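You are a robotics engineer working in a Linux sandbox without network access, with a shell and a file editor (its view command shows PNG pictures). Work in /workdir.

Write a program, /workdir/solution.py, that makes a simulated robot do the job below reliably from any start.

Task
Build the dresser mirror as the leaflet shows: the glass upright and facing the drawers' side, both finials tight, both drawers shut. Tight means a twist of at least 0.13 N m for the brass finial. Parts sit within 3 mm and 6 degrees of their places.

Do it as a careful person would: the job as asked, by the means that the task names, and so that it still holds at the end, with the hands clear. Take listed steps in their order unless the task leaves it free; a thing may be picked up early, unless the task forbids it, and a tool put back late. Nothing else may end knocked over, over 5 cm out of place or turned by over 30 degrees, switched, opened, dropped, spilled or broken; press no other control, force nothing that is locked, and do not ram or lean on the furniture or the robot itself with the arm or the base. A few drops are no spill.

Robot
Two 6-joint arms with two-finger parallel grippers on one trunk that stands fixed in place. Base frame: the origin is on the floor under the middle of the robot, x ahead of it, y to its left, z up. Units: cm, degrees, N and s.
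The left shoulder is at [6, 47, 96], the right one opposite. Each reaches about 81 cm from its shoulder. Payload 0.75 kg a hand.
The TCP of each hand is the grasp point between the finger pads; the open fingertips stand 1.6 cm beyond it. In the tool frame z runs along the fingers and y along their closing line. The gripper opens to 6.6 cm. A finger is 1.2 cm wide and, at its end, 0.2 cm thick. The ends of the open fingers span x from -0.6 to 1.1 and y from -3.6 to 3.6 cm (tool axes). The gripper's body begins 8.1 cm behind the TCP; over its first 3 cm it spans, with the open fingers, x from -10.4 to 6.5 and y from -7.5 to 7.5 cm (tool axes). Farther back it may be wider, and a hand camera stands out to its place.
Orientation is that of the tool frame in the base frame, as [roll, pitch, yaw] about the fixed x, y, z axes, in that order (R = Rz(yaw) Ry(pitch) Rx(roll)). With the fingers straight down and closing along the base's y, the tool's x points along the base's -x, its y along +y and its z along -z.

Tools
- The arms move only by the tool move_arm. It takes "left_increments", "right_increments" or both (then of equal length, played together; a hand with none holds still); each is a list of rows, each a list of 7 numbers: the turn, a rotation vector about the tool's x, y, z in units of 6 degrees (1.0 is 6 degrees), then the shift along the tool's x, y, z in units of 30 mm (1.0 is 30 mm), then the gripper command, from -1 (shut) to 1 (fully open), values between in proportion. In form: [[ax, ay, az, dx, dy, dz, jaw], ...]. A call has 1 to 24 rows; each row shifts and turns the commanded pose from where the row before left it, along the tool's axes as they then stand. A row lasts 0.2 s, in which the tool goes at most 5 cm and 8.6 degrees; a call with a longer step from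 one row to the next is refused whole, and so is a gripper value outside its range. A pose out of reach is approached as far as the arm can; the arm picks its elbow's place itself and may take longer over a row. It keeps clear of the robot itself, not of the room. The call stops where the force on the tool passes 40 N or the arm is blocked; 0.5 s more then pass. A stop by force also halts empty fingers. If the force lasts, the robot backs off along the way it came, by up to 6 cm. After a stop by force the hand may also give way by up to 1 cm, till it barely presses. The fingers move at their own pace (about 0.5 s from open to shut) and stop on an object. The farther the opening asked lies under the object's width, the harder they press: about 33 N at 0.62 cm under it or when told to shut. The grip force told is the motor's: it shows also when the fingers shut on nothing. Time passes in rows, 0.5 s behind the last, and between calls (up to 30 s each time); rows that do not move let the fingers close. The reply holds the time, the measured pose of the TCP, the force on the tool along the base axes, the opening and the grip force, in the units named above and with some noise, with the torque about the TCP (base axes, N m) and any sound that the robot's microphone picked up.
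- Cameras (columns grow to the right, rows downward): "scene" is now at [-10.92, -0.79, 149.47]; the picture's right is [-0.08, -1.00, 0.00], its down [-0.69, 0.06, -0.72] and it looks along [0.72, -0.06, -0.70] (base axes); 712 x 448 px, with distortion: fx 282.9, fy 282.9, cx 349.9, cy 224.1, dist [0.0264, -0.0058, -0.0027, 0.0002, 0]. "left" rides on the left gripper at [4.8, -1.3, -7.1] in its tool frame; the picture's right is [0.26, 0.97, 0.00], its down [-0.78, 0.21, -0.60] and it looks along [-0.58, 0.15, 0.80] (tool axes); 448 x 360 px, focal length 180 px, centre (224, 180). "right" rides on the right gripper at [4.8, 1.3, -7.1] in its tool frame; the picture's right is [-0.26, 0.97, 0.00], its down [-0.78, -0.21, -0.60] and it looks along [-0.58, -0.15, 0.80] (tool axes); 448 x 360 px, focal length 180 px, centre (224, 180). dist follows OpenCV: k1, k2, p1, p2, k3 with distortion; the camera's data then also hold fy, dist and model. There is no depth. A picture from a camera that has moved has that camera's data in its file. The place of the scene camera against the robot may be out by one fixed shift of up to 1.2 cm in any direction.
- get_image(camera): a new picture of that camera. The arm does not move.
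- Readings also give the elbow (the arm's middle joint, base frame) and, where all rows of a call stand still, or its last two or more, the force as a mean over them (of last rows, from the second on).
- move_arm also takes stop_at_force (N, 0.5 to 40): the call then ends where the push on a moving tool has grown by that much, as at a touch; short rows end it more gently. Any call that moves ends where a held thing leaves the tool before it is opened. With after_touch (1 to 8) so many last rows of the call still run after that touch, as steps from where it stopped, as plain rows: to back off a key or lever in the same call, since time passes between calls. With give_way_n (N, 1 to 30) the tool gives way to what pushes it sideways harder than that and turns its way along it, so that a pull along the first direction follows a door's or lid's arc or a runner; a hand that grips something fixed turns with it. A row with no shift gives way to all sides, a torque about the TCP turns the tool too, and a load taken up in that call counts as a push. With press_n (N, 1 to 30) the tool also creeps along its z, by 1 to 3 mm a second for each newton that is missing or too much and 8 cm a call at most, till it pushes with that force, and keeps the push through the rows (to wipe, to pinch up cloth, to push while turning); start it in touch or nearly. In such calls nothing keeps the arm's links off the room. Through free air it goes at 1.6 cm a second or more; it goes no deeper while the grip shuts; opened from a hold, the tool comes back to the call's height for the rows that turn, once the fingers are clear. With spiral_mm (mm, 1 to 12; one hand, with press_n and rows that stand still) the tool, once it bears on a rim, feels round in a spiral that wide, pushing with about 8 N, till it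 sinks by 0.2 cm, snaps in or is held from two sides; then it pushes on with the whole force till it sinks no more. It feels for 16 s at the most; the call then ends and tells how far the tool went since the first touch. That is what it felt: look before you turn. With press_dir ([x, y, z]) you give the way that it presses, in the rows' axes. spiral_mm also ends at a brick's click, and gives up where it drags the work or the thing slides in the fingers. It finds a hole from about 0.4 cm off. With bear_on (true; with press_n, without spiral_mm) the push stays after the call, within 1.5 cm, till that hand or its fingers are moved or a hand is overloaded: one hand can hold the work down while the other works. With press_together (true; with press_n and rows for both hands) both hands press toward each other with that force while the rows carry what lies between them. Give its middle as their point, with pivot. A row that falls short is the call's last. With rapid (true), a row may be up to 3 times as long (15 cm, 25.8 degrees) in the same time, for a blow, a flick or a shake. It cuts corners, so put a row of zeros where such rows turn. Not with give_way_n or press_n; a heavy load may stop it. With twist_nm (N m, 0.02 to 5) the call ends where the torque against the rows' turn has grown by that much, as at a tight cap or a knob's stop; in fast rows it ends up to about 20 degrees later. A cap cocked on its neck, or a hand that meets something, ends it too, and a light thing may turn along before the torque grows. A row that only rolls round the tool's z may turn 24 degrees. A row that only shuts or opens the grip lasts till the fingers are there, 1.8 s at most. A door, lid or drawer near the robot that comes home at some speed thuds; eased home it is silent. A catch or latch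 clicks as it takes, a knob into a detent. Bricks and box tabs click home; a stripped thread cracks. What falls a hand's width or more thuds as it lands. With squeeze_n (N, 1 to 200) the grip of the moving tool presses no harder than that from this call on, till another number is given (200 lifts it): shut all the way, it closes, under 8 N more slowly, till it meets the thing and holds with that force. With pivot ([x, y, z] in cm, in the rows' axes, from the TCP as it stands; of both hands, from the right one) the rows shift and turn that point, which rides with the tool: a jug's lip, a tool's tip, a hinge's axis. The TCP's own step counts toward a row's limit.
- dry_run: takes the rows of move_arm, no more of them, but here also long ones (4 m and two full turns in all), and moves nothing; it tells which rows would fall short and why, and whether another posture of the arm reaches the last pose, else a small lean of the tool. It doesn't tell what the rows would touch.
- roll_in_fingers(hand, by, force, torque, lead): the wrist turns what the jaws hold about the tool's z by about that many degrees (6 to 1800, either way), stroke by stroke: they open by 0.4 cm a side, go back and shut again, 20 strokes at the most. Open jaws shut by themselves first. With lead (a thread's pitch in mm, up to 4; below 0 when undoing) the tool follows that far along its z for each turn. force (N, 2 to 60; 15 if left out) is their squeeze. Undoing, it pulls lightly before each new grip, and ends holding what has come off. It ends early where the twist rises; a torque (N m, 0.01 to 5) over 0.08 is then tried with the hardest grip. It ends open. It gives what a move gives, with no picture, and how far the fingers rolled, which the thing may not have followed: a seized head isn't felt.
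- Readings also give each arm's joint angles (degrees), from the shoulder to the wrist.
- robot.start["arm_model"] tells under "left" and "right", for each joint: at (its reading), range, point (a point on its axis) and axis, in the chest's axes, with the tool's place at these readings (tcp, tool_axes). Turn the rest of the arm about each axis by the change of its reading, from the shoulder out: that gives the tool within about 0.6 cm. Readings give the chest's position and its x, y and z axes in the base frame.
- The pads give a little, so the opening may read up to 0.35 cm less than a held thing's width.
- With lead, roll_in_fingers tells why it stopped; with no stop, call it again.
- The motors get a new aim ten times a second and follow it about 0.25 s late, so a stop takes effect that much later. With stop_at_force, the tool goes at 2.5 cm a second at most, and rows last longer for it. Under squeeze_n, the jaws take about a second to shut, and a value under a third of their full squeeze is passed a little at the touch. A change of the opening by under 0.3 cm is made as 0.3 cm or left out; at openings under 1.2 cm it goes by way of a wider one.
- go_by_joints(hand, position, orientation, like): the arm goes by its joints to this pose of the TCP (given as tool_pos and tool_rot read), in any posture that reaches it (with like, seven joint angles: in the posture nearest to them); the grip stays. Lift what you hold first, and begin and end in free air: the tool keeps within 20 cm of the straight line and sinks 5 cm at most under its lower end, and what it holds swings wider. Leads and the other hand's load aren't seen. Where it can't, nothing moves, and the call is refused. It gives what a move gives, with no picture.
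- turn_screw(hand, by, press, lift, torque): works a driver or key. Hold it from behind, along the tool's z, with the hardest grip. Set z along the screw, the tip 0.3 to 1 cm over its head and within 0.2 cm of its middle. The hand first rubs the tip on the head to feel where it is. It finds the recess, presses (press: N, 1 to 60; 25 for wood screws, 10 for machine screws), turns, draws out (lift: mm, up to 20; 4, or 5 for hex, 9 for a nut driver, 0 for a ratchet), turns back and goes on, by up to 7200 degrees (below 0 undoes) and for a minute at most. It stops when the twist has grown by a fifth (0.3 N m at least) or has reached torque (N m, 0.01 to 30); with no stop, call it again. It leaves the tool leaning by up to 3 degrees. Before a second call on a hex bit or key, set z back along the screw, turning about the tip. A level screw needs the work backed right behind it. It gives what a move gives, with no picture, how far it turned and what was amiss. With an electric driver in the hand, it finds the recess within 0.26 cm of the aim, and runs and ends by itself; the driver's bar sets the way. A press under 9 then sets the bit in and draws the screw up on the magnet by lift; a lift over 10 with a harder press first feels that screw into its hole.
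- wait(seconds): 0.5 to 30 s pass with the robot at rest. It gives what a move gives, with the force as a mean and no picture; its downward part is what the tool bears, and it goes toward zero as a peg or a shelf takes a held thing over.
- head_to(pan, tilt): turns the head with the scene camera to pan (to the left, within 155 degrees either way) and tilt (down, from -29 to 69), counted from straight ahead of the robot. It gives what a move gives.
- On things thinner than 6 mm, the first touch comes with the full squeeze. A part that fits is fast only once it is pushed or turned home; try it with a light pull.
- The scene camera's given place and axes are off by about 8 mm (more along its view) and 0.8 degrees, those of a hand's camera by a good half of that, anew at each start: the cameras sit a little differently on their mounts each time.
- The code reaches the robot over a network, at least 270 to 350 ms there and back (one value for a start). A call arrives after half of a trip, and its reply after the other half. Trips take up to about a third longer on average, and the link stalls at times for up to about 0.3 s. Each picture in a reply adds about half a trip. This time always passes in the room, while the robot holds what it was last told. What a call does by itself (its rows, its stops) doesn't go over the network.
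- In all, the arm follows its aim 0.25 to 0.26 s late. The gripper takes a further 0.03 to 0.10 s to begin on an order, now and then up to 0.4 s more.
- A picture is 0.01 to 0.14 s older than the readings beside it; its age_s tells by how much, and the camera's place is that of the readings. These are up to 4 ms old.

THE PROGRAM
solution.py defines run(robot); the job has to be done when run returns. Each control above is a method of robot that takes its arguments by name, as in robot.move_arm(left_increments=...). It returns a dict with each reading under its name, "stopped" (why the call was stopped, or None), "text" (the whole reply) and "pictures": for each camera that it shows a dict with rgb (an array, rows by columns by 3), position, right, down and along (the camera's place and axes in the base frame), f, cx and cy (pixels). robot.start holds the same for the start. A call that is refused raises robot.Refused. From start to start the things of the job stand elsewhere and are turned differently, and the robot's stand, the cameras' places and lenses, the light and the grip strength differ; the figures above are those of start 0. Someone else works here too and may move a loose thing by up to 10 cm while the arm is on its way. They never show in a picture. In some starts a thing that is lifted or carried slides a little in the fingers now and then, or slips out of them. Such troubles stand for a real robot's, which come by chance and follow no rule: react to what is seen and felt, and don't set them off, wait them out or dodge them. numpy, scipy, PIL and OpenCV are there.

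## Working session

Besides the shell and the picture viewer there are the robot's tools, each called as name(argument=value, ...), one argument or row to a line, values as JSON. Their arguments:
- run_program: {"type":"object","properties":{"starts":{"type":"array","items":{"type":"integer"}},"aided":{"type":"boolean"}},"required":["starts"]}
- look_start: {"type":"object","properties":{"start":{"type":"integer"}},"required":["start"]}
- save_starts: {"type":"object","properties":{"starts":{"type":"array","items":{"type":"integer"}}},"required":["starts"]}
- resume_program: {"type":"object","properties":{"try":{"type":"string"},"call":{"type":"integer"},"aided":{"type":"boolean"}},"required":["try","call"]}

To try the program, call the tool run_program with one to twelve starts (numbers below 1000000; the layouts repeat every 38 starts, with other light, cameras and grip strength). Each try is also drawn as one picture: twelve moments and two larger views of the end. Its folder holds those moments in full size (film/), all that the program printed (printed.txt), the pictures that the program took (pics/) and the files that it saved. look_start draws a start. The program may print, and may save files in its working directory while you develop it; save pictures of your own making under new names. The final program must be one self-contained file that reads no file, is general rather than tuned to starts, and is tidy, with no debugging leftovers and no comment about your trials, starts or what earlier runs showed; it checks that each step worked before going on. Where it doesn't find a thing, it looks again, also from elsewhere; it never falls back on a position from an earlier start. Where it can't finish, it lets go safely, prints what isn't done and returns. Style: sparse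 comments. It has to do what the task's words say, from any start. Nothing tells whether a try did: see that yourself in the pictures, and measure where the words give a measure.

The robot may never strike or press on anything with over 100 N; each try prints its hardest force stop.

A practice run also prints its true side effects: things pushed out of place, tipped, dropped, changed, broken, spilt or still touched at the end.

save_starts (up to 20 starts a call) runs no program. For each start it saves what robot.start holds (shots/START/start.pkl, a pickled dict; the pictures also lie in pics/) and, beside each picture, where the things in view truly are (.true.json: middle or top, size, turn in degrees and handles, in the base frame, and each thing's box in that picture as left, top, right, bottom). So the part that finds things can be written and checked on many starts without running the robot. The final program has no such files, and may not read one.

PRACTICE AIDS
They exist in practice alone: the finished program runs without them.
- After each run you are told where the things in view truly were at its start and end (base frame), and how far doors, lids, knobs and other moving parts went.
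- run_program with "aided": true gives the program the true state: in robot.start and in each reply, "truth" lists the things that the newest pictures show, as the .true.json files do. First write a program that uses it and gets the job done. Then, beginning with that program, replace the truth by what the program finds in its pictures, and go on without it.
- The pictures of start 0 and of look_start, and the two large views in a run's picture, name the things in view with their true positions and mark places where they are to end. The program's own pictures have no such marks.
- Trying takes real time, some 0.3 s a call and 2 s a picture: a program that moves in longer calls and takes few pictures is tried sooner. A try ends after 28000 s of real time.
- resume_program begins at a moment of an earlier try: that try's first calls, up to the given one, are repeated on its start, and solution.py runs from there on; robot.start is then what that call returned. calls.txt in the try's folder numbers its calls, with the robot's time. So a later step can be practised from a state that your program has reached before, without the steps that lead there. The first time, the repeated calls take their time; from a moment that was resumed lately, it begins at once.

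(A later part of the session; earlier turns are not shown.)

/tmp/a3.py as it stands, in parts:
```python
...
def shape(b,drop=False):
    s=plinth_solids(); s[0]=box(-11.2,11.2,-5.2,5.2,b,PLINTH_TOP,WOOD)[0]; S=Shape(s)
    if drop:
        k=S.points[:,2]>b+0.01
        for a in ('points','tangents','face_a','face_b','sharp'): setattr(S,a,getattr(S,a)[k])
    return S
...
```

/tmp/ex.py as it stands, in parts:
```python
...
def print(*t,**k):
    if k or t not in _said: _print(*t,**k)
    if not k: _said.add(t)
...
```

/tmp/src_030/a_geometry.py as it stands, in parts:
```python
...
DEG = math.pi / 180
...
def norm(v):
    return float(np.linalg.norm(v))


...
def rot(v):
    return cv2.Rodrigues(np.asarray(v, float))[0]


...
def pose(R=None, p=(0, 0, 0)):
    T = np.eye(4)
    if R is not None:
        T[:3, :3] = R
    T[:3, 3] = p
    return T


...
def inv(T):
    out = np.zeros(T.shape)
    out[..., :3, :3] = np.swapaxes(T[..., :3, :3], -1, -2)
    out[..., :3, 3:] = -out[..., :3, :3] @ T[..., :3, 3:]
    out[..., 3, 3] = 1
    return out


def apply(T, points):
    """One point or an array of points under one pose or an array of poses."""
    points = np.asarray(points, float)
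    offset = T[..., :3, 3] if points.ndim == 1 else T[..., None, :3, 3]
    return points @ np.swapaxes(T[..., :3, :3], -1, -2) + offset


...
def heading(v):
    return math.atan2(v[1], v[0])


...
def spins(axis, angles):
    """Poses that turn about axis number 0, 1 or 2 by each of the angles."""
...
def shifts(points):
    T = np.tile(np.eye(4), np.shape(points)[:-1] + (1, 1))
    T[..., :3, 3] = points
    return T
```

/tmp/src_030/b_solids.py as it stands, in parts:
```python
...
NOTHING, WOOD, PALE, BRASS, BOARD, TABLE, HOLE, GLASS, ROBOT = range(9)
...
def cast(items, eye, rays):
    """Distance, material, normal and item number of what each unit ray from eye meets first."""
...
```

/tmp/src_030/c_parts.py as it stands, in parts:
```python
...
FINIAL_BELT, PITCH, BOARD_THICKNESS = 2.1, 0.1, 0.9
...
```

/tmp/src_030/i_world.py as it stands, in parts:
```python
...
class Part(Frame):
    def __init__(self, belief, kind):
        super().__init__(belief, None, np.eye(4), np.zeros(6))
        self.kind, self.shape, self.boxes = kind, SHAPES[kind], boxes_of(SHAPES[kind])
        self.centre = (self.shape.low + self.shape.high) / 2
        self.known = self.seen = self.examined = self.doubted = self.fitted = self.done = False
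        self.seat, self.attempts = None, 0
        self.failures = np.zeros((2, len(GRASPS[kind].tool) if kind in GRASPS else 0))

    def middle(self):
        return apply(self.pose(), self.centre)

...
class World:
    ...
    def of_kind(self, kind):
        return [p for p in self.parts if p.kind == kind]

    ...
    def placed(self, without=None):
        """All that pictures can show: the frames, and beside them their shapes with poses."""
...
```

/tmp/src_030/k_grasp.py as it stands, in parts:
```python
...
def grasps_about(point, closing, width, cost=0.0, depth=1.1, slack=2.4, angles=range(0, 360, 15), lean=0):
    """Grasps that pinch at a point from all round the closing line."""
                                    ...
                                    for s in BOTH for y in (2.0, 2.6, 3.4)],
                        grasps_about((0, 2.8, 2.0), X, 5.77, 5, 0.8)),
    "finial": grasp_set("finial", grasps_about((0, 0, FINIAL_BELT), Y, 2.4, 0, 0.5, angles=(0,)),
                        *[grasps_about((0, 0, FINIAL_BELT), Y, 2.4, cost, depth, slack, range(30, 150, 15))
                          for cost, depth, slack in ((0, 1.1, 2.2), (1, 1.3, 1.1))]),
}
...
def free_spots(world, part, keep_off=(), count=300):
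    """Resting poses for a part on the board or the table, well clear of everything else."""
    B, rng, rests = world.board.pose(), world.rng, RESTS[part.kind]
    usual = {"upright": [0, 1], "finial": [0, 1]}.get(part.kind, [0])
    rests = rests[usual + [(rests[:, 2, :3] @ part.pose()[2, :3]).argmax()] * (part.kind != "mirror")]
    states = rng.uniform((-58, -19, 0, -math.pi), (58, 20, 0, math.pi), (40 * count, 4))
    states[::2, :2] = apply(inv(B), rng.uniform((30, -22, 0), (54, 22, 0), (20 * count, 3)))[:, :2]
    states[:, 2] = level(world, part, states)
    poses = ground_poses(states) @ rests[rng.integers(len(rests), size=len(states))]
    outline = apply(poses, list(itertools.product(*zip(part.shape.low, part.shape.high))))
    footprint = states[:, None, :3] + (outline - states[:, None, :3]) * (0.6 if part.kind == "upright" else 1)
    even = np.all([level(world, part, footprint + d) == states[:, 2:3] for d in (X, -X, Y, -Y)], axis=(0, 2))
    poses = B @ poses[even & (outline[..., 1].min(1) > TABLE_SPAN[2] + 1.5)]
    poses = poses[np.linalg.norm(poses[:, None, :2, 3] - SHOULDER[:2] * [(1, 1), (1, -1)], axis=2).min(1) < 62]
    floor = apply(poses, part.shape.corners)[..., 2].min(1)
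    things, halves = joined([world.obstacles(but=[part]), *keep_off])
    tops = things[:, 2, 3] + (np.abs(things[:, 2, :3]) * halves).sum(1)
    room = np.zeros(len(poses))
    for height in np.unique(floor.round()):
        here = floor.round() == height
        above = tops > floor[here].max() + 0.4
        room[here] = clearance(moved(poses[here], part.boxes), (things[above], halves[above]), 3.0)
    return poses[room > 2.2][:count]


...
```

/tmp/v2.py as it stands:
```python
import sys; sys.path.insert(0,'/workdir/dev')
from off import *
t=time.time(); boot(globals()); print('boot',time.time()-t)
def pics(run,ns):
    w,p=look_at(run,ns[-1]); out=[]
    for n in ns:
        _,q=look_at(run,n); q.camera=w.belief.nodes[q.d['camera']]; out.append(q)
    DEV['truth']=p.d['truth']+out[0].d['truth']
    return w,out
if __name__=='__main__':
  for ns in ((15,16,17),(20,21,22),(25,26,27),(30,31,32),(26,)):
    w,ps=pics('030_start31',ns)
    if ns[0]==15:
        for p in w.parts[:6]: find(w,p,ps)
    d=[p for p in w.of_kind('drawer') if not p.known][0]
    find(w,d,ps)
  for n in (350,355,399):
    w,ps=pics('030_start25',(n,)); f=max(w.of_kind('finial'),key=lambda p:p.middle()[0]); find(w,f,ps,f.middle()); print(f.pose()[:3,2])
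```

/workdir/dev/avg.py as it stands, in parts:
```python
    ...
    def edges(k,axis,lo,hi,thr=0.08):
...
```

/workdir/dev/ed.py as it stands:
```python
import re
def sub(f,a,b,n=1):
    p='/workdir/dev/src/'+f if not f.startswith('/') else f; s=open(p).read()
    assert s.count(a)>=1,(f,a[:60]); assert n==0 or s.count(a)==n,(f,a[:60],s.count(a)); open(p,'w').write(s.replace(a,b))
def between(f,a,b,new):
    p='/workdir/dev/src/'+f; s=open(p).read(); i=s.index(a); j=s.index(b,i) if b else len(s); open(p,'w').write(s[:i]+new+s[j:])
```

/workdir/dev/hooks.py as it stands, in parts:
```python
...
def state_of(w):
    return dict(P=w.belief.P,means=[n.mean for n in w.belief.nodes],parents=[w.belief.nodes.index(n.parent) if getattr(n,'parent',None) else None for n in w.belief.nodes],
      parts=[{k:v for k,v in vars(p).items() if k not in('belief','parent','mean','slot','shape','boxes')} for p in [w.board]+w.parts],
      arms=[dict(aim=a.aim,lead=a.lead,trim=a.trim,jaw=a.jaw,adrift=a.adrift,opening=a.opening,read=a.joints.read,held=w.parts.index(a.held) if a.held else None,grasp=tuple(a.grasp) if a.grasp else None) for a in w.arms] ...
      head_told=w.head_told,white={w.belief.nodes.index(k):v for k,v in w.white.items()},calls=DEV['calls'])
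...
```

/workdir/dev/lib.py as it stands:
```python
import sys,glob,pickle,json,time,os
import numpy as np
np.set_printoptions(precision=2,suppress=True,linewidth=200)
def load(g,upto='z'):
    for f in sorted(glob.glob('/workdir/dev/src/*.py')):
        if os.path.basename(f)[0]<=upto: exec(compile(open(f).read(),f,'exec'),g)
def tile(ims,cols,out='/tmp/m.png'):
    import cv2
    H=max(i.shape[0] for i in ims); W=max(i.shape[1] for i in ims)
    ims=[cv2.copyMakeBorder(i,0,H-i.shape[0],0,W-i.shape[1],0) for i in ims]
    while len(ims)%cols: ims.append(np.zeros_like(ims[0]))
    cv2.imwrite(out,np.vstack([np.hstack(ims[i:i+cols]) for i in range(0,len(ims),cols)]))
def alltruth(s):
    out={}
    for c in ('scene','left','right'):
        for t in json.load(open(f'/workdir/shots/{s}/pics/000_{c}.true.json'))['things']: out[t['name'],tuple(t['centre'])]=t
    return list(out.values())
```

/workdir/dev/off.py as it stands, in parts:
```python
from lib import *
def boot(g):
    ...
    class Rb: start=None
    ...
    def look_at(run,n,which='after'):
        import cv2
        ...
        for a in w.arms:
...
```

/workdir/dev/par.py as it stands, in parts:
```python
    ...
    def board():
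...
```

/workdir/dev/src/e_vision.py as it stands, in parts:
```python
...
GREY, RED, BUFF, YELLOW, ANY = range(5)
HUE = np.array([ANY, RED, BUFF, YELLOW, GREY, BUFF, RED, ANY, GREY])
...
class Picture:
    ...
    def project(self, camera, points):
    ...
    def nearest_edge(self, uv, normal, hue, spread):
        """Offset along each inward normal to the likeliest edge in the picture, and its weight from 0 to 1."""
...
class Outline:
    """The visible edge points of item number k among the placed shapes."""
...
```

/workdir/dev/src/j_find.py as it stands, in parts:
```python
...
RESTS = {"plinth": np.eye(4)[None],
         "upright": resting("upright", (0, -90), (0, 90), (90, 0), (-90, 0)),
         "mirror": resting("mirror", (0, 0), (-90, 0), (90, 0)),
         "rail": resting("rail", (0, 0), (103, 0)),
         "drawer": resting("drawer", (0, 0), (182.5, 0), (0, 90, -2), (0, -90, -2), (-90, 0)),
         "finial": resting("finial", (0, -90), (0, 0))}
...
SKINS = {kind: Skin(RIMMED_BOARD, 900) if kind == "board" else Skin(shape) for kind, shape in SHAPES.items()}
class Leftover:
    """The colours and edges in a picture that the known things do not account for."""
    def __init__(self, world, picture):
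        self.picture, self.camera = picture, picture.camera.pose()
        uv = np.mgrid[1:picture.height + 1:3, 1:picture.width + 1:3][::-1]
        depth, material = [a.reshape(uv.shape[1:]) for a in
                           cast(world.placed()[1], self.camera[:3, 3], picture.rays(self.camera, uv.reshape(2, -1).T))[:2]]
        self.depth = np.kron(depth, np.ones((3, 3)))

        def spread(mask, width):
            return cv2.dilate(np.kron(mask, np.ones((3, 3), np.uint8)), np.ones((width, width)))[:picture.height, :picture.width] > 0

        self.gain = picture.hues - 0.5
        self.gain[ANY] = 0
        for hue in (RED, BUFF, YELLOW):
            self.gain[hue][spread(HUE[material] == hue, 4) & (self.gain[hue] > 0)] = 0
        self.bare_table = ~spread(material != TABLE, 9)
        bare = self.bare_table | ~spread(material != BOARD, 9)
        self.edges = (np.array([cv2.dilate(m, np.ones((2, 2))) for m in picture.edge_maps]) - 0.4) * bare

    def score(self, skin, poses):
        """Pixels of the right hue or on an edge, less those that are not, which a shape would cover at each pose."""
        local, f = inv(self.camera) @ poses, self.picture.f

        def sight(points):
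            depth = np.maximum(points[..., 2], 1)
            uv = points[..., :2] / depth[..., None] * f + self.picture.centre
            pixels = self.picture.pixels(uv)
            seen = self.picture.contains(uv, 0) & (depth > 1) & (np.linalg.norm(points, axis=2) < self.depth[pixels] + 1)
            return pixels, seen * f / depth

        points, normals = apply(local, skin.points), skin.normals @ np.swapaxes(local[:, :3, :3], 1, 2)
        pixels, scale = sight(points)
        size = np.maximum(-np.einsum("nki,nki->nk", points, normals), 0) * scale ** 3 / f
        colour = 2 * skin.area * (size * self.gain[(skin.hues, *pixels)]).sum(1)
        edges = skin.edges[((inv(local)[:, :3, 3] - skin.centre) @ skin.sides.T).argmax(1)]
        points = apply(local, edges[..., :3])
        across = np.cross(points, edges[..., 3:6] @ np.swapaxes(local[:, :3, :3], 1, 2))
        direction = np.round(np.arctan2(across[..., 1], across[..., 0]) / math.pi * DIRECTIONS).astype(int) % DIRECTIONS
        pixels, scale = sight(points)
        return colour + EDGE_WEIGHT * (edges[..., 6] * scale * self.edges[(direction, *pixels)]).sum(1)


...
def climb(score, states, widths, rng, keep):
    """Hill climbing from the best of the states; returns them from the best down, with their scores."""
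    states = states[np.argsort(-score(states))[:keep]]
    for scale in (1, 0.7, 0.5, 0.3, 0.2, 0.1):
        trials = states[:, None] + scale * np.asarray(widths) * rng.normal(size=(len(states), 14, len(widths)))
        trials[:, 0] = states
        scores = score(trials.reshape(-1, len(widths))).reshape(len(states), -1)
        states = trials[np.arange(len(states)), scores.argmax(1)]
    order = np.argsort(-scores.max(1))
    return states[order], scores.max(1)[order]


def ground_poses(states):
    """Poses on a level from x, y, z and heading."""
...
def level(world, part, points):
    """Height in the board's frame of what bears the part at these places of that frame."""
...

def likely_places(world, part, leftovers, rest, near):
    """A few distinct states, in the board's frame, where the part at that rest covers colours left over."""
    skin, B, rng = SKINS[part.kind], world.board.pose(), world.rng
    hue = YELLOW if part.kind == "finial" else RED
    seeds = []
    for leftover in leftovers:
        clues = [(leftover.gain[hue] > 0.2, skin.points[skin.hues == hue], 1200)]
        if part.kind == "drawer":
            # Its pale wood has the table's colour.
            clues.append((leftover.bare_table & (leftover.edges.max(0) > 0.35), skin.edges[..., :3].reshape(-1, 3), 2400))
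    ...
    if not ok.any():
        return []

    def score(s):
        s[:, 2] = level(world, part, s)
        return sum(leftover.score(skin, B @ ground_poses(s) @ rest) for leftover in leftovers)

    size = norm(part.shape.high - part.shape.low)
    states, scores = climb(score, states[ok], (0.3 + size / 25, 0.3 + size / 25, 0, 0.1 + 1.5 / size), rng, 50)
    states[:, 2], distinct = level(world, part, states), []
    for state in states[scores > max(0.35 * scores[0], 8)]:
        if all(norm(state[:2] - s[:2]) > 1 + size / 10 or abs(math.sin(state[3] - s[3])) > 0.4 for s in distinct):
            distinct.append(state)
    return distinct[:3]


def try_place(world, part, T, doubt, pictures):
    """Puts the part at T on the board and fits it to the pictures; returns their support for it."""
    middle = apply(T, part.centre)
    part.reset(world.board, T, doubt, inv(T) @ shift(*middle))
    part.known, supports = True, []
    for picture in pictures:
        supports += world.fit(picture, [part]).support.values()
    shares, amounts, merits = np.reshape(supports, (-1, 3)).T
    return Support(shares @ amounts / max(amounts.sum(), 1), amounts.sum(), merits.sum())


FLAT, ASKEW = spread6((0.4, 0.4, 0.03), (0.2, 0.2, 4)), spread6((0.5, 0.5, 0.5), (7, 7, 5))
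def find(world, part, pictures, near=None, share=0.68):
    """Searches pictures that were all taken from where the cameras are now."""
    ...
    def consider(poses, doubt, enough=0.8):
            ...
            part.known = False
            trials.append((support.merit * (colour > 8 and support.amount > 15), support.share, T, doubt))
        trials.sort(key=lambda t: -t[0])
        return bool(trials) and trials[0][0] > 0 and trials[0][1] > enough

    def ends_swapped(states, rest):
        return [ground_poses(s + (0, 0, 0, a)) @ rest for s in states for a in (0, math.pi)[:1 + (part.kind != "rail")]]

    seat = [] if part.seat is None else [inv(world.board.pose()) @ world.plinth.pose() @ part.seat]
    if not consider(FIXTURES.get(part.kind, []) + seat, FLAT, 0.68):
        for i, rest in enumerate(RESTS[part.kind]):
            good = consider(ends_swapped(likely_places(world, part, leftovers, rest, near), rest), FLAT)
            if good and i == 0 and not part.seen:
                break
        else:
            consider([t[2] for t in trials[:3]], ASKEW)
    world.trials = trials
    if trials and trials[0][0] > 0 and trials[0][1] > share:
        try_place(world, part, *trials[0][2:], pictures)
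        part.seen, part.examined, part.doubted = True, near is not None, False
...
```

```bash
cd /workdir/dev; cat > /tmp/v3.py <<'E'
exec(open('/tmp/v2.py').read().split("if __name__")[0])
w,ps=pics('030_start31',(26,)); d=[p for p in w.of_kind('drawer') if not p.known][0]; find(w,d,ps); T=d.pose(); print(inv(w.board.pose())@T)
ims=[]
for ns in ((15,16,17),(25,26,27)):
    w,ps=pics('030_start31',ns)
    if ns[0]==15:
        for p in w.parts[:6]: find(w,p,ps)
    d=[p for p in w.of_kind('drawer') if not p.known][0]
    Ls=[Leftover(w,p) for p in ps]; print('true',[L.score(SKINS['drawer'],T[None]) for L in Ls])
    for s in likely_places(w,d,Ls,RESTS['drawer'][0],None):
        P=w.board.pose()@ground_poses(s)@RESTS['drawer'][0]; print(s,[L.score(SKINS['drawer'],P[None]) for L in Ls])
    for L in Ls:
        e=np.stack([L.edges.max(0)+.4,L.gain[BUFF]+.5,L.gain[RED]+.5],-1); e=(e.clip(0,1)*255).astype('u1')
        ims.append(np.ascontiguousarray(e[60:420,130:578]) if e.shape[1]>500 else e)
w,ps=pics('030_start25',(350,)); f=max(w.of_kind('finial'),key=lambda p:p.middle()[0]); find(w,f,ps,f.middle())
p=ps[0]; C=p.camera.pose(); c=p.project(C,f.middle()); k=8; M=np.array([[k,0,224-k*c[0]],[0,k,180-k*c[1]]])
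o=Outline(p,C,w.placed()[1],w.placed()[0].index(f)); uv=p.project(C,apply(f.pose(),o.points)); off,wt=p.nearest_edge(uv,o.normal,o.hue,.7)
for src in (p.rgb[...,::-1],(np.stack([p.hues[BUFF],p.hues[YELLOW],p.hues[RED]],-1)*255).astype('u1')):
    im=cv2.warpAffine(src,M,(448,360),flags=cv2.INTER_CUBIC)
    for (u,v),x in zip(uv@M[:,:2].T+M[:,2],wt): cv2.circle(im,(int(u),int(v)),2,(255,255,255) if x>.1 else (0,0,255),-1)
    ims.append(im)
tile(ims,3)
E
OMP_NUM_THREADS=1 python3 /tmp/v3.py | cut -c1-200
```

```text
boot 1.8359651565551758
[26] find drawer True [(141, 0.93), (17, 0.4), (5, 0.44)] [65.65 15.95 76.27]  dra err[-0.7  0.  -0. ] t5 2.5s
[[-0.76  0.65  0.01 -3.13]
 [-0.65 -0.76  0.09 22.72]
 [ 0.06  0.06  1.   -0.43]
 [ 0.    0.    0.    1.  ]]
[17] find plinth True [(200, 0.84), (135, 0.72), (78, 0.45)] [49.73 22.09 78.1 ]  pli err[-0.5  0.1  0.3] t0 1.9s
[17] find mirror True [(227, 0.91)] [55.89 -9.75 81.88]  mir err[-0.6  0.  -0.1] t0 0.3s
[17] find upright True [(197, 0.92), (134, 0.93)] [35.48 40.41 76.7 ]  upr err[-0.5  0.2 -0.1] t90 0.4s
[17] find upright True [(134, 0.94), (0, 0.91)] [41.52 40.23 76.7 ]  upr err[-0.5  0.2 -0.1] t90 0.4s
[17] find rail True [(280, 0.97), (109, 0.57), (73, 0.52)] [39.21 -4.57 76.58]  rai err[-0.6  0.2 -0.1] t0 1.3s
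[17] find drawer True [(245, 0.92), (183, 0.68), (167, 0.7)] [35.84  4.38 76.53]  dra err[-0.6  0.3 -0.2] t0 11.4s
true [array([35.37]), array([0.]), array([119.81])]
[ 39.17 -19.56  -0.9    2.11] [array([-356.24]), array([0.]), array([666.2])]
[-28.33  23.19  -0.9   -2.91] [array([-82.27]), array([203.97]), array([0.])]
true [array([33.99]), array([132.19]), array([0.])]
[-21.62  19.81  -0.9   -2.84] [array([22.47]), array([0.]), array([0.])]
[-10.29 -19.08  -0.9   -2.93] [array([14.09]), array([6.47]), array([0.])]
[350] find finial True [(8, 0.72), (5, 0.6), (4, 0.62)] [ 68.12 -10.03  75.26]  fin err[-0.4  0.4  0.1] t90 1.2s
```

View /tmp/m.png

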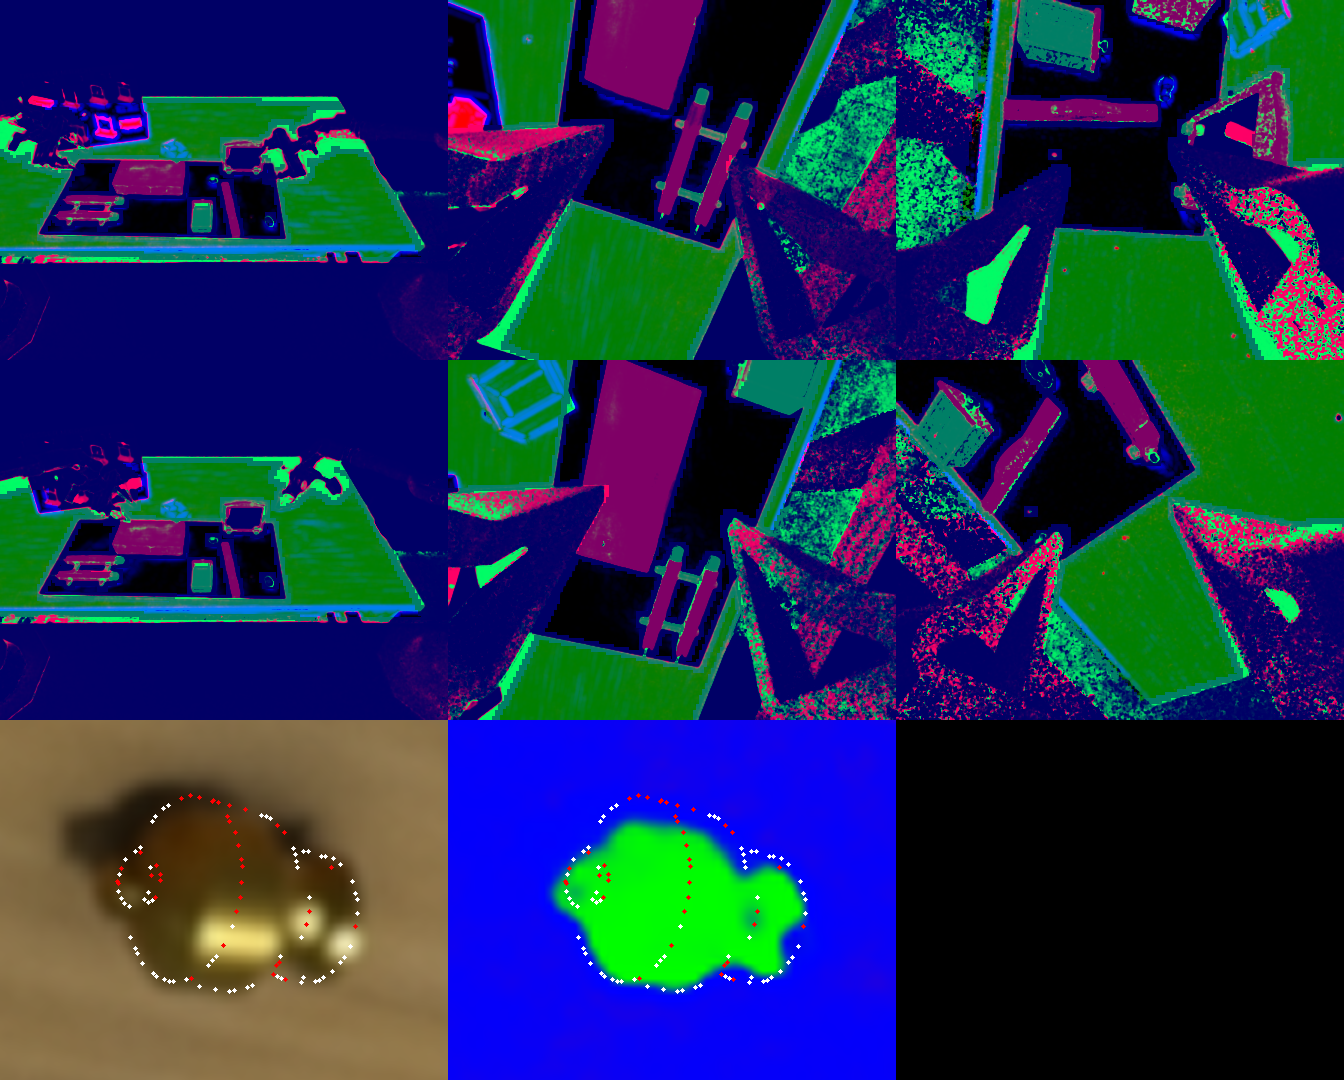

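```bash
cd /workdir/dev; python3 - <<'E'
from ed import *
between('j_find.py','''        uv = np.mgrid[1:picture.height + 1:3''','    def score(self, skin, poses)','''        uv = np.mgrid[1:picture.height + 1:3, 1:picture.width + 1:3][::-1]
        rays = picture.rays(self.camera, uv.reshape(2, -1).T)
        depth, material = cast(world.placed()[1], self.camera[:3, 3], rays)[:2]
        y = apply(inv(world.board.pose()), self.camera[:3, 3] + depth[:, None] * rays)[:, 1]

        def spread(mask, width):
            mask = np.kron(mask.reshape(uv.shape[1:]), np.ones((3, 3), np.uint8))
            return cv2.dilate(mask, np.ones((width, width)))[:picture.height, :picture.width] > 0

        self.depth = np.kron(depth.reshape(uv.shape[1:]), np.ones((3, 3)))
        self.gain = picture.hues - 0.5
        self.gain[ANY] = 0
        outside = world.board.known & (np.isin(material, (NOTHING, ROBOT)) | (y < -19.5))
        for hue in (RED, BUFF, YELLOW):
            self.gain[hue][spread(outside | (HUE[material] == hue), 4) & (self.gain[hue] > 0)] = 0
        self.bare_table = ~spread(outside | (material != TABLE) | (y > 30), 9)
        bare = self.bare_table | ~spread(material != BOARD, 9)
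        self.edges = (np.array([cv2.dilate(m, np.ones((2, 2))) for m in picture.edge_maps]) - 0.4) * bare

''')
sub('j_find.py','''    """Hill climbing from the best of the states; returns them from the best down, with their scores."""
    states = states[np.argsort(-score(states))[:keep]]
''','''    """Hill climbing from the best of the states, not all in one place; returns them from the best down, with scores."""
    states = states[np.argsort(-score(states))[:20 * keep]]
    crowding = np.tril(np.linalg.norm(states[:, None, :2] - states[:, :2], axis=2) < 6).sum(1)
    states = states[crowding <= keep / 2][:keep]
''')
sub('j_find.py',"rng, 50)","rng, 70)")
sub('j_find.py',"scores > max(0.35 * scores[0], 8)","scores > max(0.25 * scores[0], 8)")
E
OMP_NUM_THREADS=1 python3 /tmp/v2.py
```

```text
boot 1.5936307907104492
[17] find plinth True [(210, 0.84), (200, 0.84), (136, 0.72)] [49.71 22.08 78.1 ]  pli err[-0.5  0.1  0.3] t0 2.2s
[17] find mirror True [(229, 0.9)] [55.88 -9.75 81.88]  mir err[-0.6  0.1 -0.1] t0 0.3s
[17] find upright True [(198, 0.93), (134, 0.94)] [35.48 40.42 76.7 ]  upr err[-0.5  0.2 -0.1] t90 0.4s
[17] find upright True [(133, 0.93), (0, 0.91)] [41.52 40.24 76.7 ]  upr err[-0.5  0.2 -0.1] t90 0.4s
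[17] find rail True [(278, 0.96), (137, 0.62), (104, 0.54)] [39.19 -4.56 76.58]  rai err[-0.6  0.2 -0.1] t0 1.5s
[17] find drawer True [(249, 0.94), (137, 0.67), (90, 0.61)] [35.85  4.33 76.53]  dra err[-0.5  0.2 -0.2] t0 2.5s
[17] find drawer True [(96, 0.71), (86, 0.8), (81, 0.87)] [66.08 16.18 75.63]  dra err[-0.2  0.3 -0.7] t5 9.2s
[22] find drawer True [(18, 0.82), (15, 0.8), (0, 0.29)] [66.25 16.23 75.4 ]  dra err[-0.   0.3 -0.9] t5 8.7s
[27] find drawer True [(123, 0.72), (119, 0.67), (0, 0.44)] [65.97 15.83 75.61]  dra err[-0.3 -0.1 -0.7] t5 8.8s
[32] find drawer True [(21, 0.85), (0, 0.64)] [66.14 15.92 75.58]  dra err[-0.2  0.  -0.7] t5 1.7s
[26] find drawer True [(19, 0.82), (18, 0.3), (15, 0.37)] [68.36 10.24 75.61]  dra err[ 2.1 -5.7 -0.7] t5 0.9s
[350] find finial True [(8, 0.73), (2, 0.54), (2, 0.67)] [ 68.13 -10.02  75.27]  fin err[-0.4  0.4  0.1] t90 1.3s
[-0.06 -0.99  0.11]
[355] find finial False [(6, 0.67), (5, 0.42), (2, 0.52)] [ 67.64 -10.87  75.49]  1.2s
[-0.04  0.06  1.  ]
[399] find finial True [(11, 0.78), (4, 0.63), (3, 0.6)] [68.16 -9.9  75.16]  fin err[-0.3  0.5 -0. ] t90 1.1s
[-0.03 -0.99  0.11]
```

```bash
cd /workdir/dev; sed -n 20,62p src/a_geometry.py; python3 - <<'E'
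from ed import *
sub('j_find.py','''def likely_places(world, part, leftovers, rest, near):
    """A few distinct states, in the board's frame, where the part at that rest covers colours left over."""''','''def grounded(world, part, states, rest):
    """Poses in the board's frame at these places and headings; from beside the board a part may lean on its edge."""
    places = np.column_stack([states[:, :2], level(world, part, states)])
    poses = ground_poses(np.column_stack([places, states[:, 3]])) @ rest
    beyond = np.abs(places[:, :2]) - (37, 16)
    outward = np.eye(3)[beyond.argmax(1)] * np.sign(places)
    reach = np.einsum("nki,ni->nk", apply(poses, part.corners) - places[:, None], outward).max(1)
    leans = (0 < beyond.max(1)) & (beyond.max(1) < reach - 0.3) & (part.kind != "finial")
    tilt = np.cross(Z, outward) * (leans * BOARD_THICKNESS / np.maximum(reach + beyond.max(1), 1))[:, None]
    pivots = places + outward * reach[:, None]
    return pose(rot(tilt), pivots) @ shifts(-pivots) @ poses


def likely_places(world, part, leftovers, rest, near):
    """A few distinct poses, in the board's frame, where the part at that rest covers what is left over."""''')
between('j_find.py','''    def score(s):
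        s[:, 2] = level''','def try_place','''    def score(s):
        poses = B @ grounded(world, part, s, rest)
        return sum(leftover.score(skin, poses) for leftover in leftovers)

    size, distinct = norm(part.shape.high - part.shape.low), []
    states, scores = climb(score, states[ok], (0.3 + size / 25, 0.3 + size / 25, 0, 0.1 + 1.5 / size), rng, 70)
    for state in states[scores > max(0.25 * scores[0], 8)]:
        if all(norm(state[:2] - s[:2]) > 1 + size / 10 or abs(math.sin(state[3] - s[3])) > 0.4 for s in distinct):
            distinct.append(state)
    either_way = [s + (0, 0, 0, a) for s in distinct[:3] for a in (0, math.pi)[:1 + (part.kind != "rail")]]
    return grounded(world, part, np.array(either_way), rest) if distinct else []


''')
between('j_find.py','    def ends_swapped','    seat = []','')
sub('j_find.py',"consider(ends_swapped(likely_places(world, part, leftovers, rest, near), rest), FLAT)","consider(likely_places(world, part, leftovers, rest, near), FLAT)")
sub('i_world.py',"        self.centre = (self.shape.low + self.shape.high) / 2\n","        self.centre = (self.shape.low + self.shape.high) / 2\n        self.corners = np.array(list(itertools.product(*zip(self.shape.low, self.shape.high))))\n")
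sub('k_grasp.py',"outline = apply(poses, list(itertools.product(*zip(part.shape.low, part.shape.high))))","outline = apply(poses, part.corners)")
E
sed -i "s/'slot','shape','boxes')/'slot','shape','boxes','corners')/" hooks.py
OMP_NUM_THREADS=1 python3 /tmp/v2.py
```

```text
# ---------------------------------------------------------------- geometry

def norm(v):
    return float(np.linalg.norm(v))


def unit(v):
    return np.asarray(v, float) / norm(v)


def rot(v):
    return cv2.Rodrigues(np.asarray(v, float))[0]


def rotvec(R):
    return Rotation.from_matrix(R).as_rotvec()


def pose(R=None, p=(0, 0, 0)):
    T = np.eye(4)
    if R is not None:
        T[:3, :3] = R
    T[:3, 3] = p
    return T


def shift(x=0.0, y=0.0, z=0.0):
    return pose(None, (x, y, z))


def turn(axis, angle):
    return pose(rot(np.asarray(axis, float) * angle))


def inv(T):
    out = np.zeros(T.shape)
    out[..., :3, :3] = np.swapaxes(T[..., :3, :3], -1, -2)
    out[..., :3, 3:] = -out[..., :3, :3] @ T[..., :3, 3:]
    out[..., 3, 3] = 1
    return out


boot 1.5563130378723145Traceback (most recent call last):
  File "/tmp/v2.py", line 14, in <module>
    for p in w.parts[:6]: find(w,p,ps)
                          ~~~~^^^^^^^^
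  File "<string>", line 56, in find
  File "/workdir/dev/src/j_find.py", line 230, in find
    good = consider(likely_places(world, part, leftovers, rest, near), FLAT)
                    ~~~~~~~~~~~~~^^^^^^^^^^^^^^^^^^^^^^^^^^^^^^^^^^^^
  File "/workdir/dev/src/j_find.py", line 190, in likely_places
    states, scores = climb(score, states[ok], (0.3 + size / 25, 0.3 + size / 25, 0, 0.1 + 1.5 / size), rng, 70)
                     ~~~~~^^^^^^^^^^^^^^^^^^^^^^^^^^^^^^^^^^^^^^^^^^^^^^^^^^^^^^^^^^^^^^^^^^^^^^^^^^^^^^^^^^^^^
  File "/workdir/dev/src/j_find.py", line 104, in climb
    states = states[np.argsort(-score(states))[:20 * keep]]
                                ~~~~~^^^^^^^^
  File "/workdir/dev/src/j_find.py", line 186, in score
    poses = B @ grounded(world, part, s, rest)
                ~~~~~~~~^^^^^^^^^^^^^^^^^^^^^^
  File "/workdir/dev/src/j_find.py", line 157, in grounded
    return pose(rot(tilt), pivots) @ shifts(-pivots) @ poses
                ~~~^^^^^^
  File "/workdir/dev/src/a_geometry.py", line 32, in rot
    return cv2.Rodrigues(np.asarray(v, float))[0]
           ~~~~~~~~~~~~~^^^^^^^^^^^^^^^^^^^^^^
cv2.error: OpenCV(4.12.0) /io/opencv/modules/calib3d/src/calibration_base.cpp:131: error: (-2:Unspecified error) in function 'void cv::Rodrigues(cv::InputArray, cv::OutputArray, cv::OutputArray)'
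> Input matrix must be 1x3 or 3x1 for a rotation vector, or 3x3 for a rotation matrix:
>     '((srcSz == Size(3, 1) || srcSz == Size(1, 3)) && srccn == 1) || (srcSz == Size(1, 1) && srccn == 3) || (srcSz == Size(3, 3) && srccn == 1)'
> where
>     'srcSz' is [3 x 3122]
```

```bash
cd /workdir/dev; python3 - <<'E'
from ed import *
between('j_find.py','    tilt = np.cross(Z, outward)','def likely_places','''    hinges = shifts(places + outward * reach[:, None]) @ spins(2, np.arctan2(outward[:, 1], outward[:, 0]))
    return hinges @ spins(1, leans * BOARD_THICKNESS / np.maximum(reach + beyond.max(1), 1)) @ inv(hinges) @ poses


''')
E
OMP_NUM_THREADS=1 python3 /tmp/v2.py; cat t6.py; cat src/h_space.py | sed -n 68,142p
```

```text
boot 1.5760431289672852
[17] find plinth True [(210, 0.84), (200, 0.84), (136, 0.72)] [49.71 22.08 78.1 ]  pli err[-0.5  0.1  0.3] t0 2.1s
[17] find mirror True [(229, 0.9)] [55.88 -9.75 81.88]  mir err[-0.6  0.1 -0.1] t0 0.3s
[17] find upright True [(198, 0.93), (134, 0.94)] [35.48 40.42 76.7 ]  upr err[-0.5  0.2 -0.1] t90 0.4s
[17] find upright True [(133, 0.93), (0, 0.91)] [41.52 40.24 76.7 ]  upr err[-0.5  0.2 -0.1] t90 0.3s
[17] find rail True [(278, 0.96), (137, 0.62), (104, 0.54)] [39.19 -4.56 76.58]  rai err[-0.6  0.2 -0.1] t0 1.5s
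[17] find drawer True [(249, 0.94), (137, 0.67), (90, 0.61)] [35.85  4.33 76.53]  dra err[-0.5  0.2 -0.2] t0 2.4s
[17] find drawer True [(103, 0.91), (0, 0.51), (0, 0.1)] [65.72 15.86 76.15]  dra err[-0.6 -0.  -0.2] t5 2.1s
[22] find drawer True [(17, 0.88), (16, 0.81), (0, 0.27)] [65.4  16.08 75.98]  dra err[-0.9  0.2 -0.3] t5 8.9s
[27] find drawer True [(147, 0.74), (132, 0.7), (106, 0.65)] [65.69 15.95 76.13]  dra err[-0.6  0.  -0.2] t5 9.4s
[32] find drawer True [(17, 0.85), (0, 0.68)] [65.38 15.84 76.13]  dra err[-0.9 -0.1 -0.2] t5 1.7s
[26] find drawer True [(144, 0.93), (125, 0.69), (95, 0.86)] [65.6  15.95 76.39]  dra err[-0.7  0.   0.1] t5 4.1s
[350] find finial True [(8, 0.73), (2, 0.54), (2, 0.67)] [ 68.13 -10.02  75.27]  fin err[-0.4  0.4  0.1] t90 1.4s
[-0.06 -0.99  0.11]
[355] find finial False [(6, 0.67), (5, 0.42), (2, 0.52)] [ 67.64 -10.87  75.49]  1.3s
[-0.04  0.06  1.  ]
[399] find finial True [(11, 0.78), (4, 0.63), (3, 0.6)] [68.16 -9.9  75.16]  fin err[-0.3  0.5 -0. ] t90 1.2s
[-0.03 -0.99  0.11]
import sys,re; sys.path.insert(0,'/tmp')
from t3 import *
import t3
out=[]
t3.say=lambda *a: out.append(' '.join(map(str,a[1:]))) if a[0] in('plan','noplan') else None
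class Done(Exception): pass
class Fake(Builder):
    def take(s,arm,part,g,stand_off=5): s.now=part
    def lift(s,*a): return True
    def sits_well(s,*a): return True
    def look(s,*a): pass
    def lay_down(s,arm,T): s.now.mean=inv(s.board.pose())@T
    def slide(s,arm,g,poses): s.plinth.mean=inv(s.board.pose())@poses[-1]; out.append('SLIDE '+arm.name[0])
    def go_to_pose(s,*a): raise Done
    def tool_at(s,*a): return None
for s in map(int,sys.argv[1:]):
    w=ideal(s); w.__class__=Fake; t0=time.time(); del out[:]
    try: w.place_plinth()
    except Trouble as e: print(s,'PLINTH',e,out); continue
    for kind in ("upright", "mirror", "rail", "finial", "drawer"):
        for n in range(5):
            left=[p for p in w.of_kind(kind) if p.known and not p.fitted]
            if not left: break
            part=min(left,key=lambda p:(p.attempts,p.middle()[0])); part.attempts+=1
            try: w.present(part)
            except Trouble as e: out.append('FAIL')
            except Done:
                part.parent=w.plinth; part.mean=part.seat; part.fitted=True
                if kind=='finial': out[-1]+=' lean%.0f'%(angle_between(part.seat[:3,2],Z)/DEG)
    print(s,sum(p.known for p in w.parts),'OK' if all(p.fitted for p in w.parts[1:] if p.known) else 'BAD',' | '.join(re.sub(r'spot.*','>',o).replace('cost ','').replace('take ','t').replace(' direct','').replace('upright','up').replace('left','L').replace('right ','R ') for o in out),'%.0fs'%(time.time()-t0),flush=True)
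    return least.reshape(shape)


def strain(q):
    """How awkward the postures are; infinite where they are out of bounds."""
    room = np.nan_to_num(np.minimum(q - SAFE_LOWER, SAFE_UPPER - q), nan=-1) / DEG
    cost = (np.maximum(1 - room / (20, 12, 25, 40, 20, 15), 0) ** 2).sum(-1)
    return np.where(room.min(-1) >= 0, cost, np.inf)


def travel(a, b):
    return np.linalg.norm((a - b) * LEVERS, axis=-1)


def route(arm, goal, fixed, room=TRANSIT_GAP):
    """Corners of a free way through joint space from where the arm is; a narrow one if there is no other."""
    side, start, rng = arm.side, arm.angles(), arm.world.rng
    ends = np.array([start, goal])
    raised = [inverse(side, shift(z=h) @ forward(side, ends)) for h in (4, 10, 18)]
    drawn_back = [ends + np.radians([0, -a, b, 0, 0, 0]) for a, b in ((12, 0), (25, 10), (40, 35))]
    scattered = start + rng.random((40, 6)) * (goal - start) + np.radians(rng.normal((0, -20, 10, 0, 0, 0), 20, (40, 6)))
    nodes = np.vstack([*raised, *drawn_back, REST, scattered])
    nodes = nodes[np.isfinite(strain(nodes))]
    nodes = np.vstack([ends, nodes[clearance(arm.hull(nodes), fixed) >= room]])
    tight = clearance(arm.hull(ends), fixed)
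    lengths, free = travel(nodes[:, None], nodes) + 8, set()

    def is_free(a, b):
        q = np.linspace(nodes[a], nodes[b], math.ceil(lengths[a, b] / 1.5))
        needed = np.minimum((tight - 0.25 + 0.12 * travel(q[:, None], ends)).min(1), room)
        return (clearance(arm.hull(q), fixed) >= needed).all()

    while True:
        toward_goal = csgraph.dijkstra(lengths, indices=1, return_predecessors=True)[1]
        if toward_goal[0] < 0 and room > 0.7:
            return route(arm, goal, fixed, 0.65 * room)
        if toward_goal[0] < 0:
            raise Trouble(f"the {arm.name} arm has no free way")
        way = [0]
        while way[-1] != 1:
            way.append(toward_goal[way[-1]])
        for a, b in zip(way, way[1:]):
            if (a, b) not in free and not is_free(a, b):
                lengths[a, b] = lengths[b, a] = np.inf
                break
            free.add((a, b))
        else:
            return nodes[way]


def viewpoint(arm, points, distance, fixed, slope=65, unlike=()):
    """Joint angles from which the arm's camera sees the points. unlike: headings to shun, each with its weight."""
    centre, mount = points.mean(0), arm.camera.mean
    gaze = inv(pose(frame(mount[:3, :3] @ (0, -0.42, 1), X), mount[:3, 3]))
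    azimuth, dip, roll, far = [a.ravel() for a in np.meshgrid(
        np.arange(0, 360, 22.5) * DEG, np.radians([20, 35, 50, 65, 80]), np.arange(0, 360, 45) * DEG,
        (1, 1.3, 1.7, 2.2))]
    eyes = shift(*centre) @ spins(2, azimuth) @ spins(1, 90 * DEG + dip) @ shifts(np.outer(-far * distance, Z))
    q = inverse(arm.side, eyes @ spins(2, roll) @ gaze)
    cost = strain(q) + np.nan_to_num(travel(q, arm.angles())) / 150 + ((dip / DEG - slope) / 35) ** 2 + 2 * np.log(far)
    for shunned, weight in unlike:
        cost += weight * np.cos(azimuth - shunned) ** 2
    order = np.argsort(cost)[:np.isfinite(cost).sum()]
    if len(order):
        order = order[clearance(arm.hull(q[order]), fixed) >= TRANSIT_GAP][:40]
    if not len(order):
        raise Trouble(f"the {arm.name} arm has no place to look from")
    items = arm.world.placed(without=arm)[1]
    for i in order:
        rays = points - eyes[i, :3, 3]
        length = np.linalg.norm(rays, axis=1)
        cost[i] += 5 * np.mean(cast(items, eyes[i, :3, 3], rays / length[:, None])[0] < length - 1.8)
    return q[order[cost[order].argmin()]]
```

```bash
cd /workdir/dev; cat t3.py; grep -h -A8 '"small drawer"\|drawer' ../shots/34/pics/000_scene.true.json | tr -d ' \n' | cut -c1-700
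```

```text
import sys; sys.path.insert(0,'/workdir/dev')
from lib import *
t0=time.time(); load(globals()); print('import',time.time()-t0, {k:len(g.tool) for k,g in GRASPS.items()})
exec(open('/workdir/dev/hooks.py').read().replace("LOG=open('log.txt','w')","LOG=sys.stdout"))
class Rb:
    def __init__(s,st): s.start=st
def ideal(s):
    st=pickle.load(open(f'/workdir/shots/{s}/start.pkl','rb')); w=Handler(Rb(st)); tr=alltruth(s); items=truth_items(tr)
    B=[T for n,T in items if n=='board'][0]; w.board.reset(None,B,np.zeros(6)); w.board.known=True
    for t in tr:
        if 'finial' in t['name']: items.append(('finial',pose(rot(Z*t['yaw']*DEG),[*t['centre'][:2],74.9])@RESTS['finial'][0]))
    for n,T in items:
        ps=[p for p in w.of_kind(n) if not p.known]
        if ps: ps[0].reset(w.board,inv(B)@T,np.zeros(6)); ps[0].known=ps[0].seen=ps[0].examined=True
    for a in w.arms: a.joints.read=REST
    return w
if __name__=='__main__':
  for s in map(int,sys.argv[1:]):
    w=ideal(s); t0=time.time(); g=work_spot(w)
    try:
        way,hit,st=plan_slide(w,g); print(s,'from',deg6(np.r_[plinth_state(w),0,0])[[0,1,3]],'goal',deg6(np.r_[g,0,0])[[0,1,3]],'awk %.1f'%awkwardness(w,g),len(way),[p.kind for p in hit],[(a.name,int(g),GRASPS['plinth'].cost[g]*20,len(p)) for a,g,p in st],'%.1fs'%(time.time()-t0))
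    except Trouble as e: print(s,e)
{"time_s":0.0,"things":[{"name":"mirrorplinth","centre":[52.0,15.0,77.8],"size":[22.4,10.4,5.8],"yaw":-90.0,"tilt":0,"foot_top_z":[74.9,80.7],"box":[342,216,425,270]},{"name":"mirrorupright","centre":[36.5,39.4,76.8],"size":[2.2,2.0,20.9],"yaw":-57.0,"tilt":90,"foot_top_z":[75.7,77.9],"box":[255,247,320,273]},{"name":"trinketdrawer","centre":[66.4,20.1,76.3],"size":[6.4,10.7,3.6],"yaw":119.0,"tilt":6,"foot_top_z":[73.9,78.8],"box":[368,200,393,224]},{"name":"mirrorupright","centre":[42.5,39.4,76.8],"size":[2.2,2.0,20.9],"yaw":-57.0,"tilt":90,"foot_top_z":[75.7,77.9],"box":[265,233,329,257]},{"name":"trinketdrawer","centre":[31.1,15.3,76.7],"size":[6.4,10.7,3.6],"yaw":166.0,"tilt":0,"foot_top
```

```bash
cd /workdir/dev; python3 - <<'E'
from ed import *
sub('/workdir/dev/t3.py',"    for n,T in items:\n","""    for t in tr:
        if 'drawer' in t['name'] and t['tilt']:
            c=apply(inv(B),t['centre']); items.append(('drawer',B@grounded(w,w.parts[5],np.array([[*c[:2],0,t['yaw']*DEG-heading(B[:3,0])]]),RESTS['drawer'][0])[0]))
    if s==25: items.append(('finial',pose(rot(Z*(-92+180)*DEG),[68.5,-10.4,74.0])@RESTS['finial'][0]))
    for n,T in items:
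""")
sub('k_grasp.py','''                        grasps_about((0, 2.8, 2.0), X, 5.77, 5, 0.8)),''','''                        grasps_about((0, 2.8, 2.0), X, 5.77, 5, 0.8),
                        *[grasps_about((x, y, 2.3), Y, width, 3, 1.0, 1.8, range(-60, 61, 15))
                          for x, y, width in ((0, 8.22, 0.43), (-1.6, -0.32, 0.64), (1.6, -0.32, 0.64))]),''')
sub('k_grasp.py','''                          for cost, depth, slack in ((0, 1.1, 2.2), (1, 1.3, 1.1))]),''','''                          for cost, depth, slack in ((0, 1.1, 2.2), (1, 1.3, 1.1))],
                        grasps_about((0, 0, 1.85), Z, 3.7, 8, 0.9, 2.2, range(-60, 61, 10))),''')
E
cp t3.py /tmp/t3.py; cp t6.py /tmp/t6.py; OMP_NUM_THREADS=1 python3 /tmp/t6.py 25 31 34
```

```text
import 1.4824910163879395 {'plinth': 56, 'upright': 266, 'mirror': 460, 'rail': 104, 'drawer': 97, 'finial': 60}
25 9 BAD rail L 0 4.0 t0.0 > | drawer R 0 5.3 t0.7 > | finial R 5 4.8 t0.8 > | SLIDE l | up L 93 6.7 t0.7 > | up R 92 1.4 t1.4 | up L 140 1.1 t1.0 | mirror R 326 0.7 t0.6 | rail L 6 0.0 t0.0 | finial R 2 0.0 t0.0 lean0 | finial [ 68.5 -10.4  75.2] tinf give 0.0 | FAIL | finial [ 68.5 -10.4  75.2] tinf give 0.0 | FAIL | finial [ 68.5 -10.4  75.2] tinf give 0.0 | FAIL | finial [ 68.5 -10.4  75.2] tinf give 0.0 | FAIL | drawer L 1 5.7 t0.7 > | drawer L 0 1.0 t0.7 | drawer R 29 2.2 t1.2 18s
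31 9 BAD rail R 0 4.0 t0.0 > | drawer L 0 5.3 t0.7 > | finial R 4 5.4 t1.4 > | SLIDE l | up L 94 6.7 t0.7 > | up R 92 1.4 t1.4 | up L 140 1.0 t1.0 | mirror R 169 0.1 t0.1 | rail R 6 0.2 t0.2 | finial R 10 0.6 t0.6 lean0 | finial R 5 0.9 t0.0 lean0 | drawer L 0 1.0 t0.7 | drawer [66.47 15.89 76.25] tinf give 0.8 | FAIL | drawer [66.47 15.89 76.25] tinf give 0.8 | FAIL | drawer [66.47 15.89 76.25] tinf give 0.8 | FAIL | drawer [66.47 15.89 76.25] tinf give 0.8 | FAIL 32s
34 9 OK drawer L 0 5.3 t0.7 > | finial L 10 5.8 t0.6 > | rail R 36 5.3 t1.3 > | SLIDE l | up L 93 6.7 t0.7 > | up R 92 1.4 t1.4 | up L 140 1.0 t1.0 | mirror R 324 0.6 t0.6 | rail R 6 0.0 t0.0 | finial R 11 1.2 t1.2 lean0 | finial L 10 0.6 t0.6 lean0 | drawer L 0 1.0 t0.7 | drawer L 33 7.8 t2.3 > | drawer L 0 1.5 t0.7 7s
```

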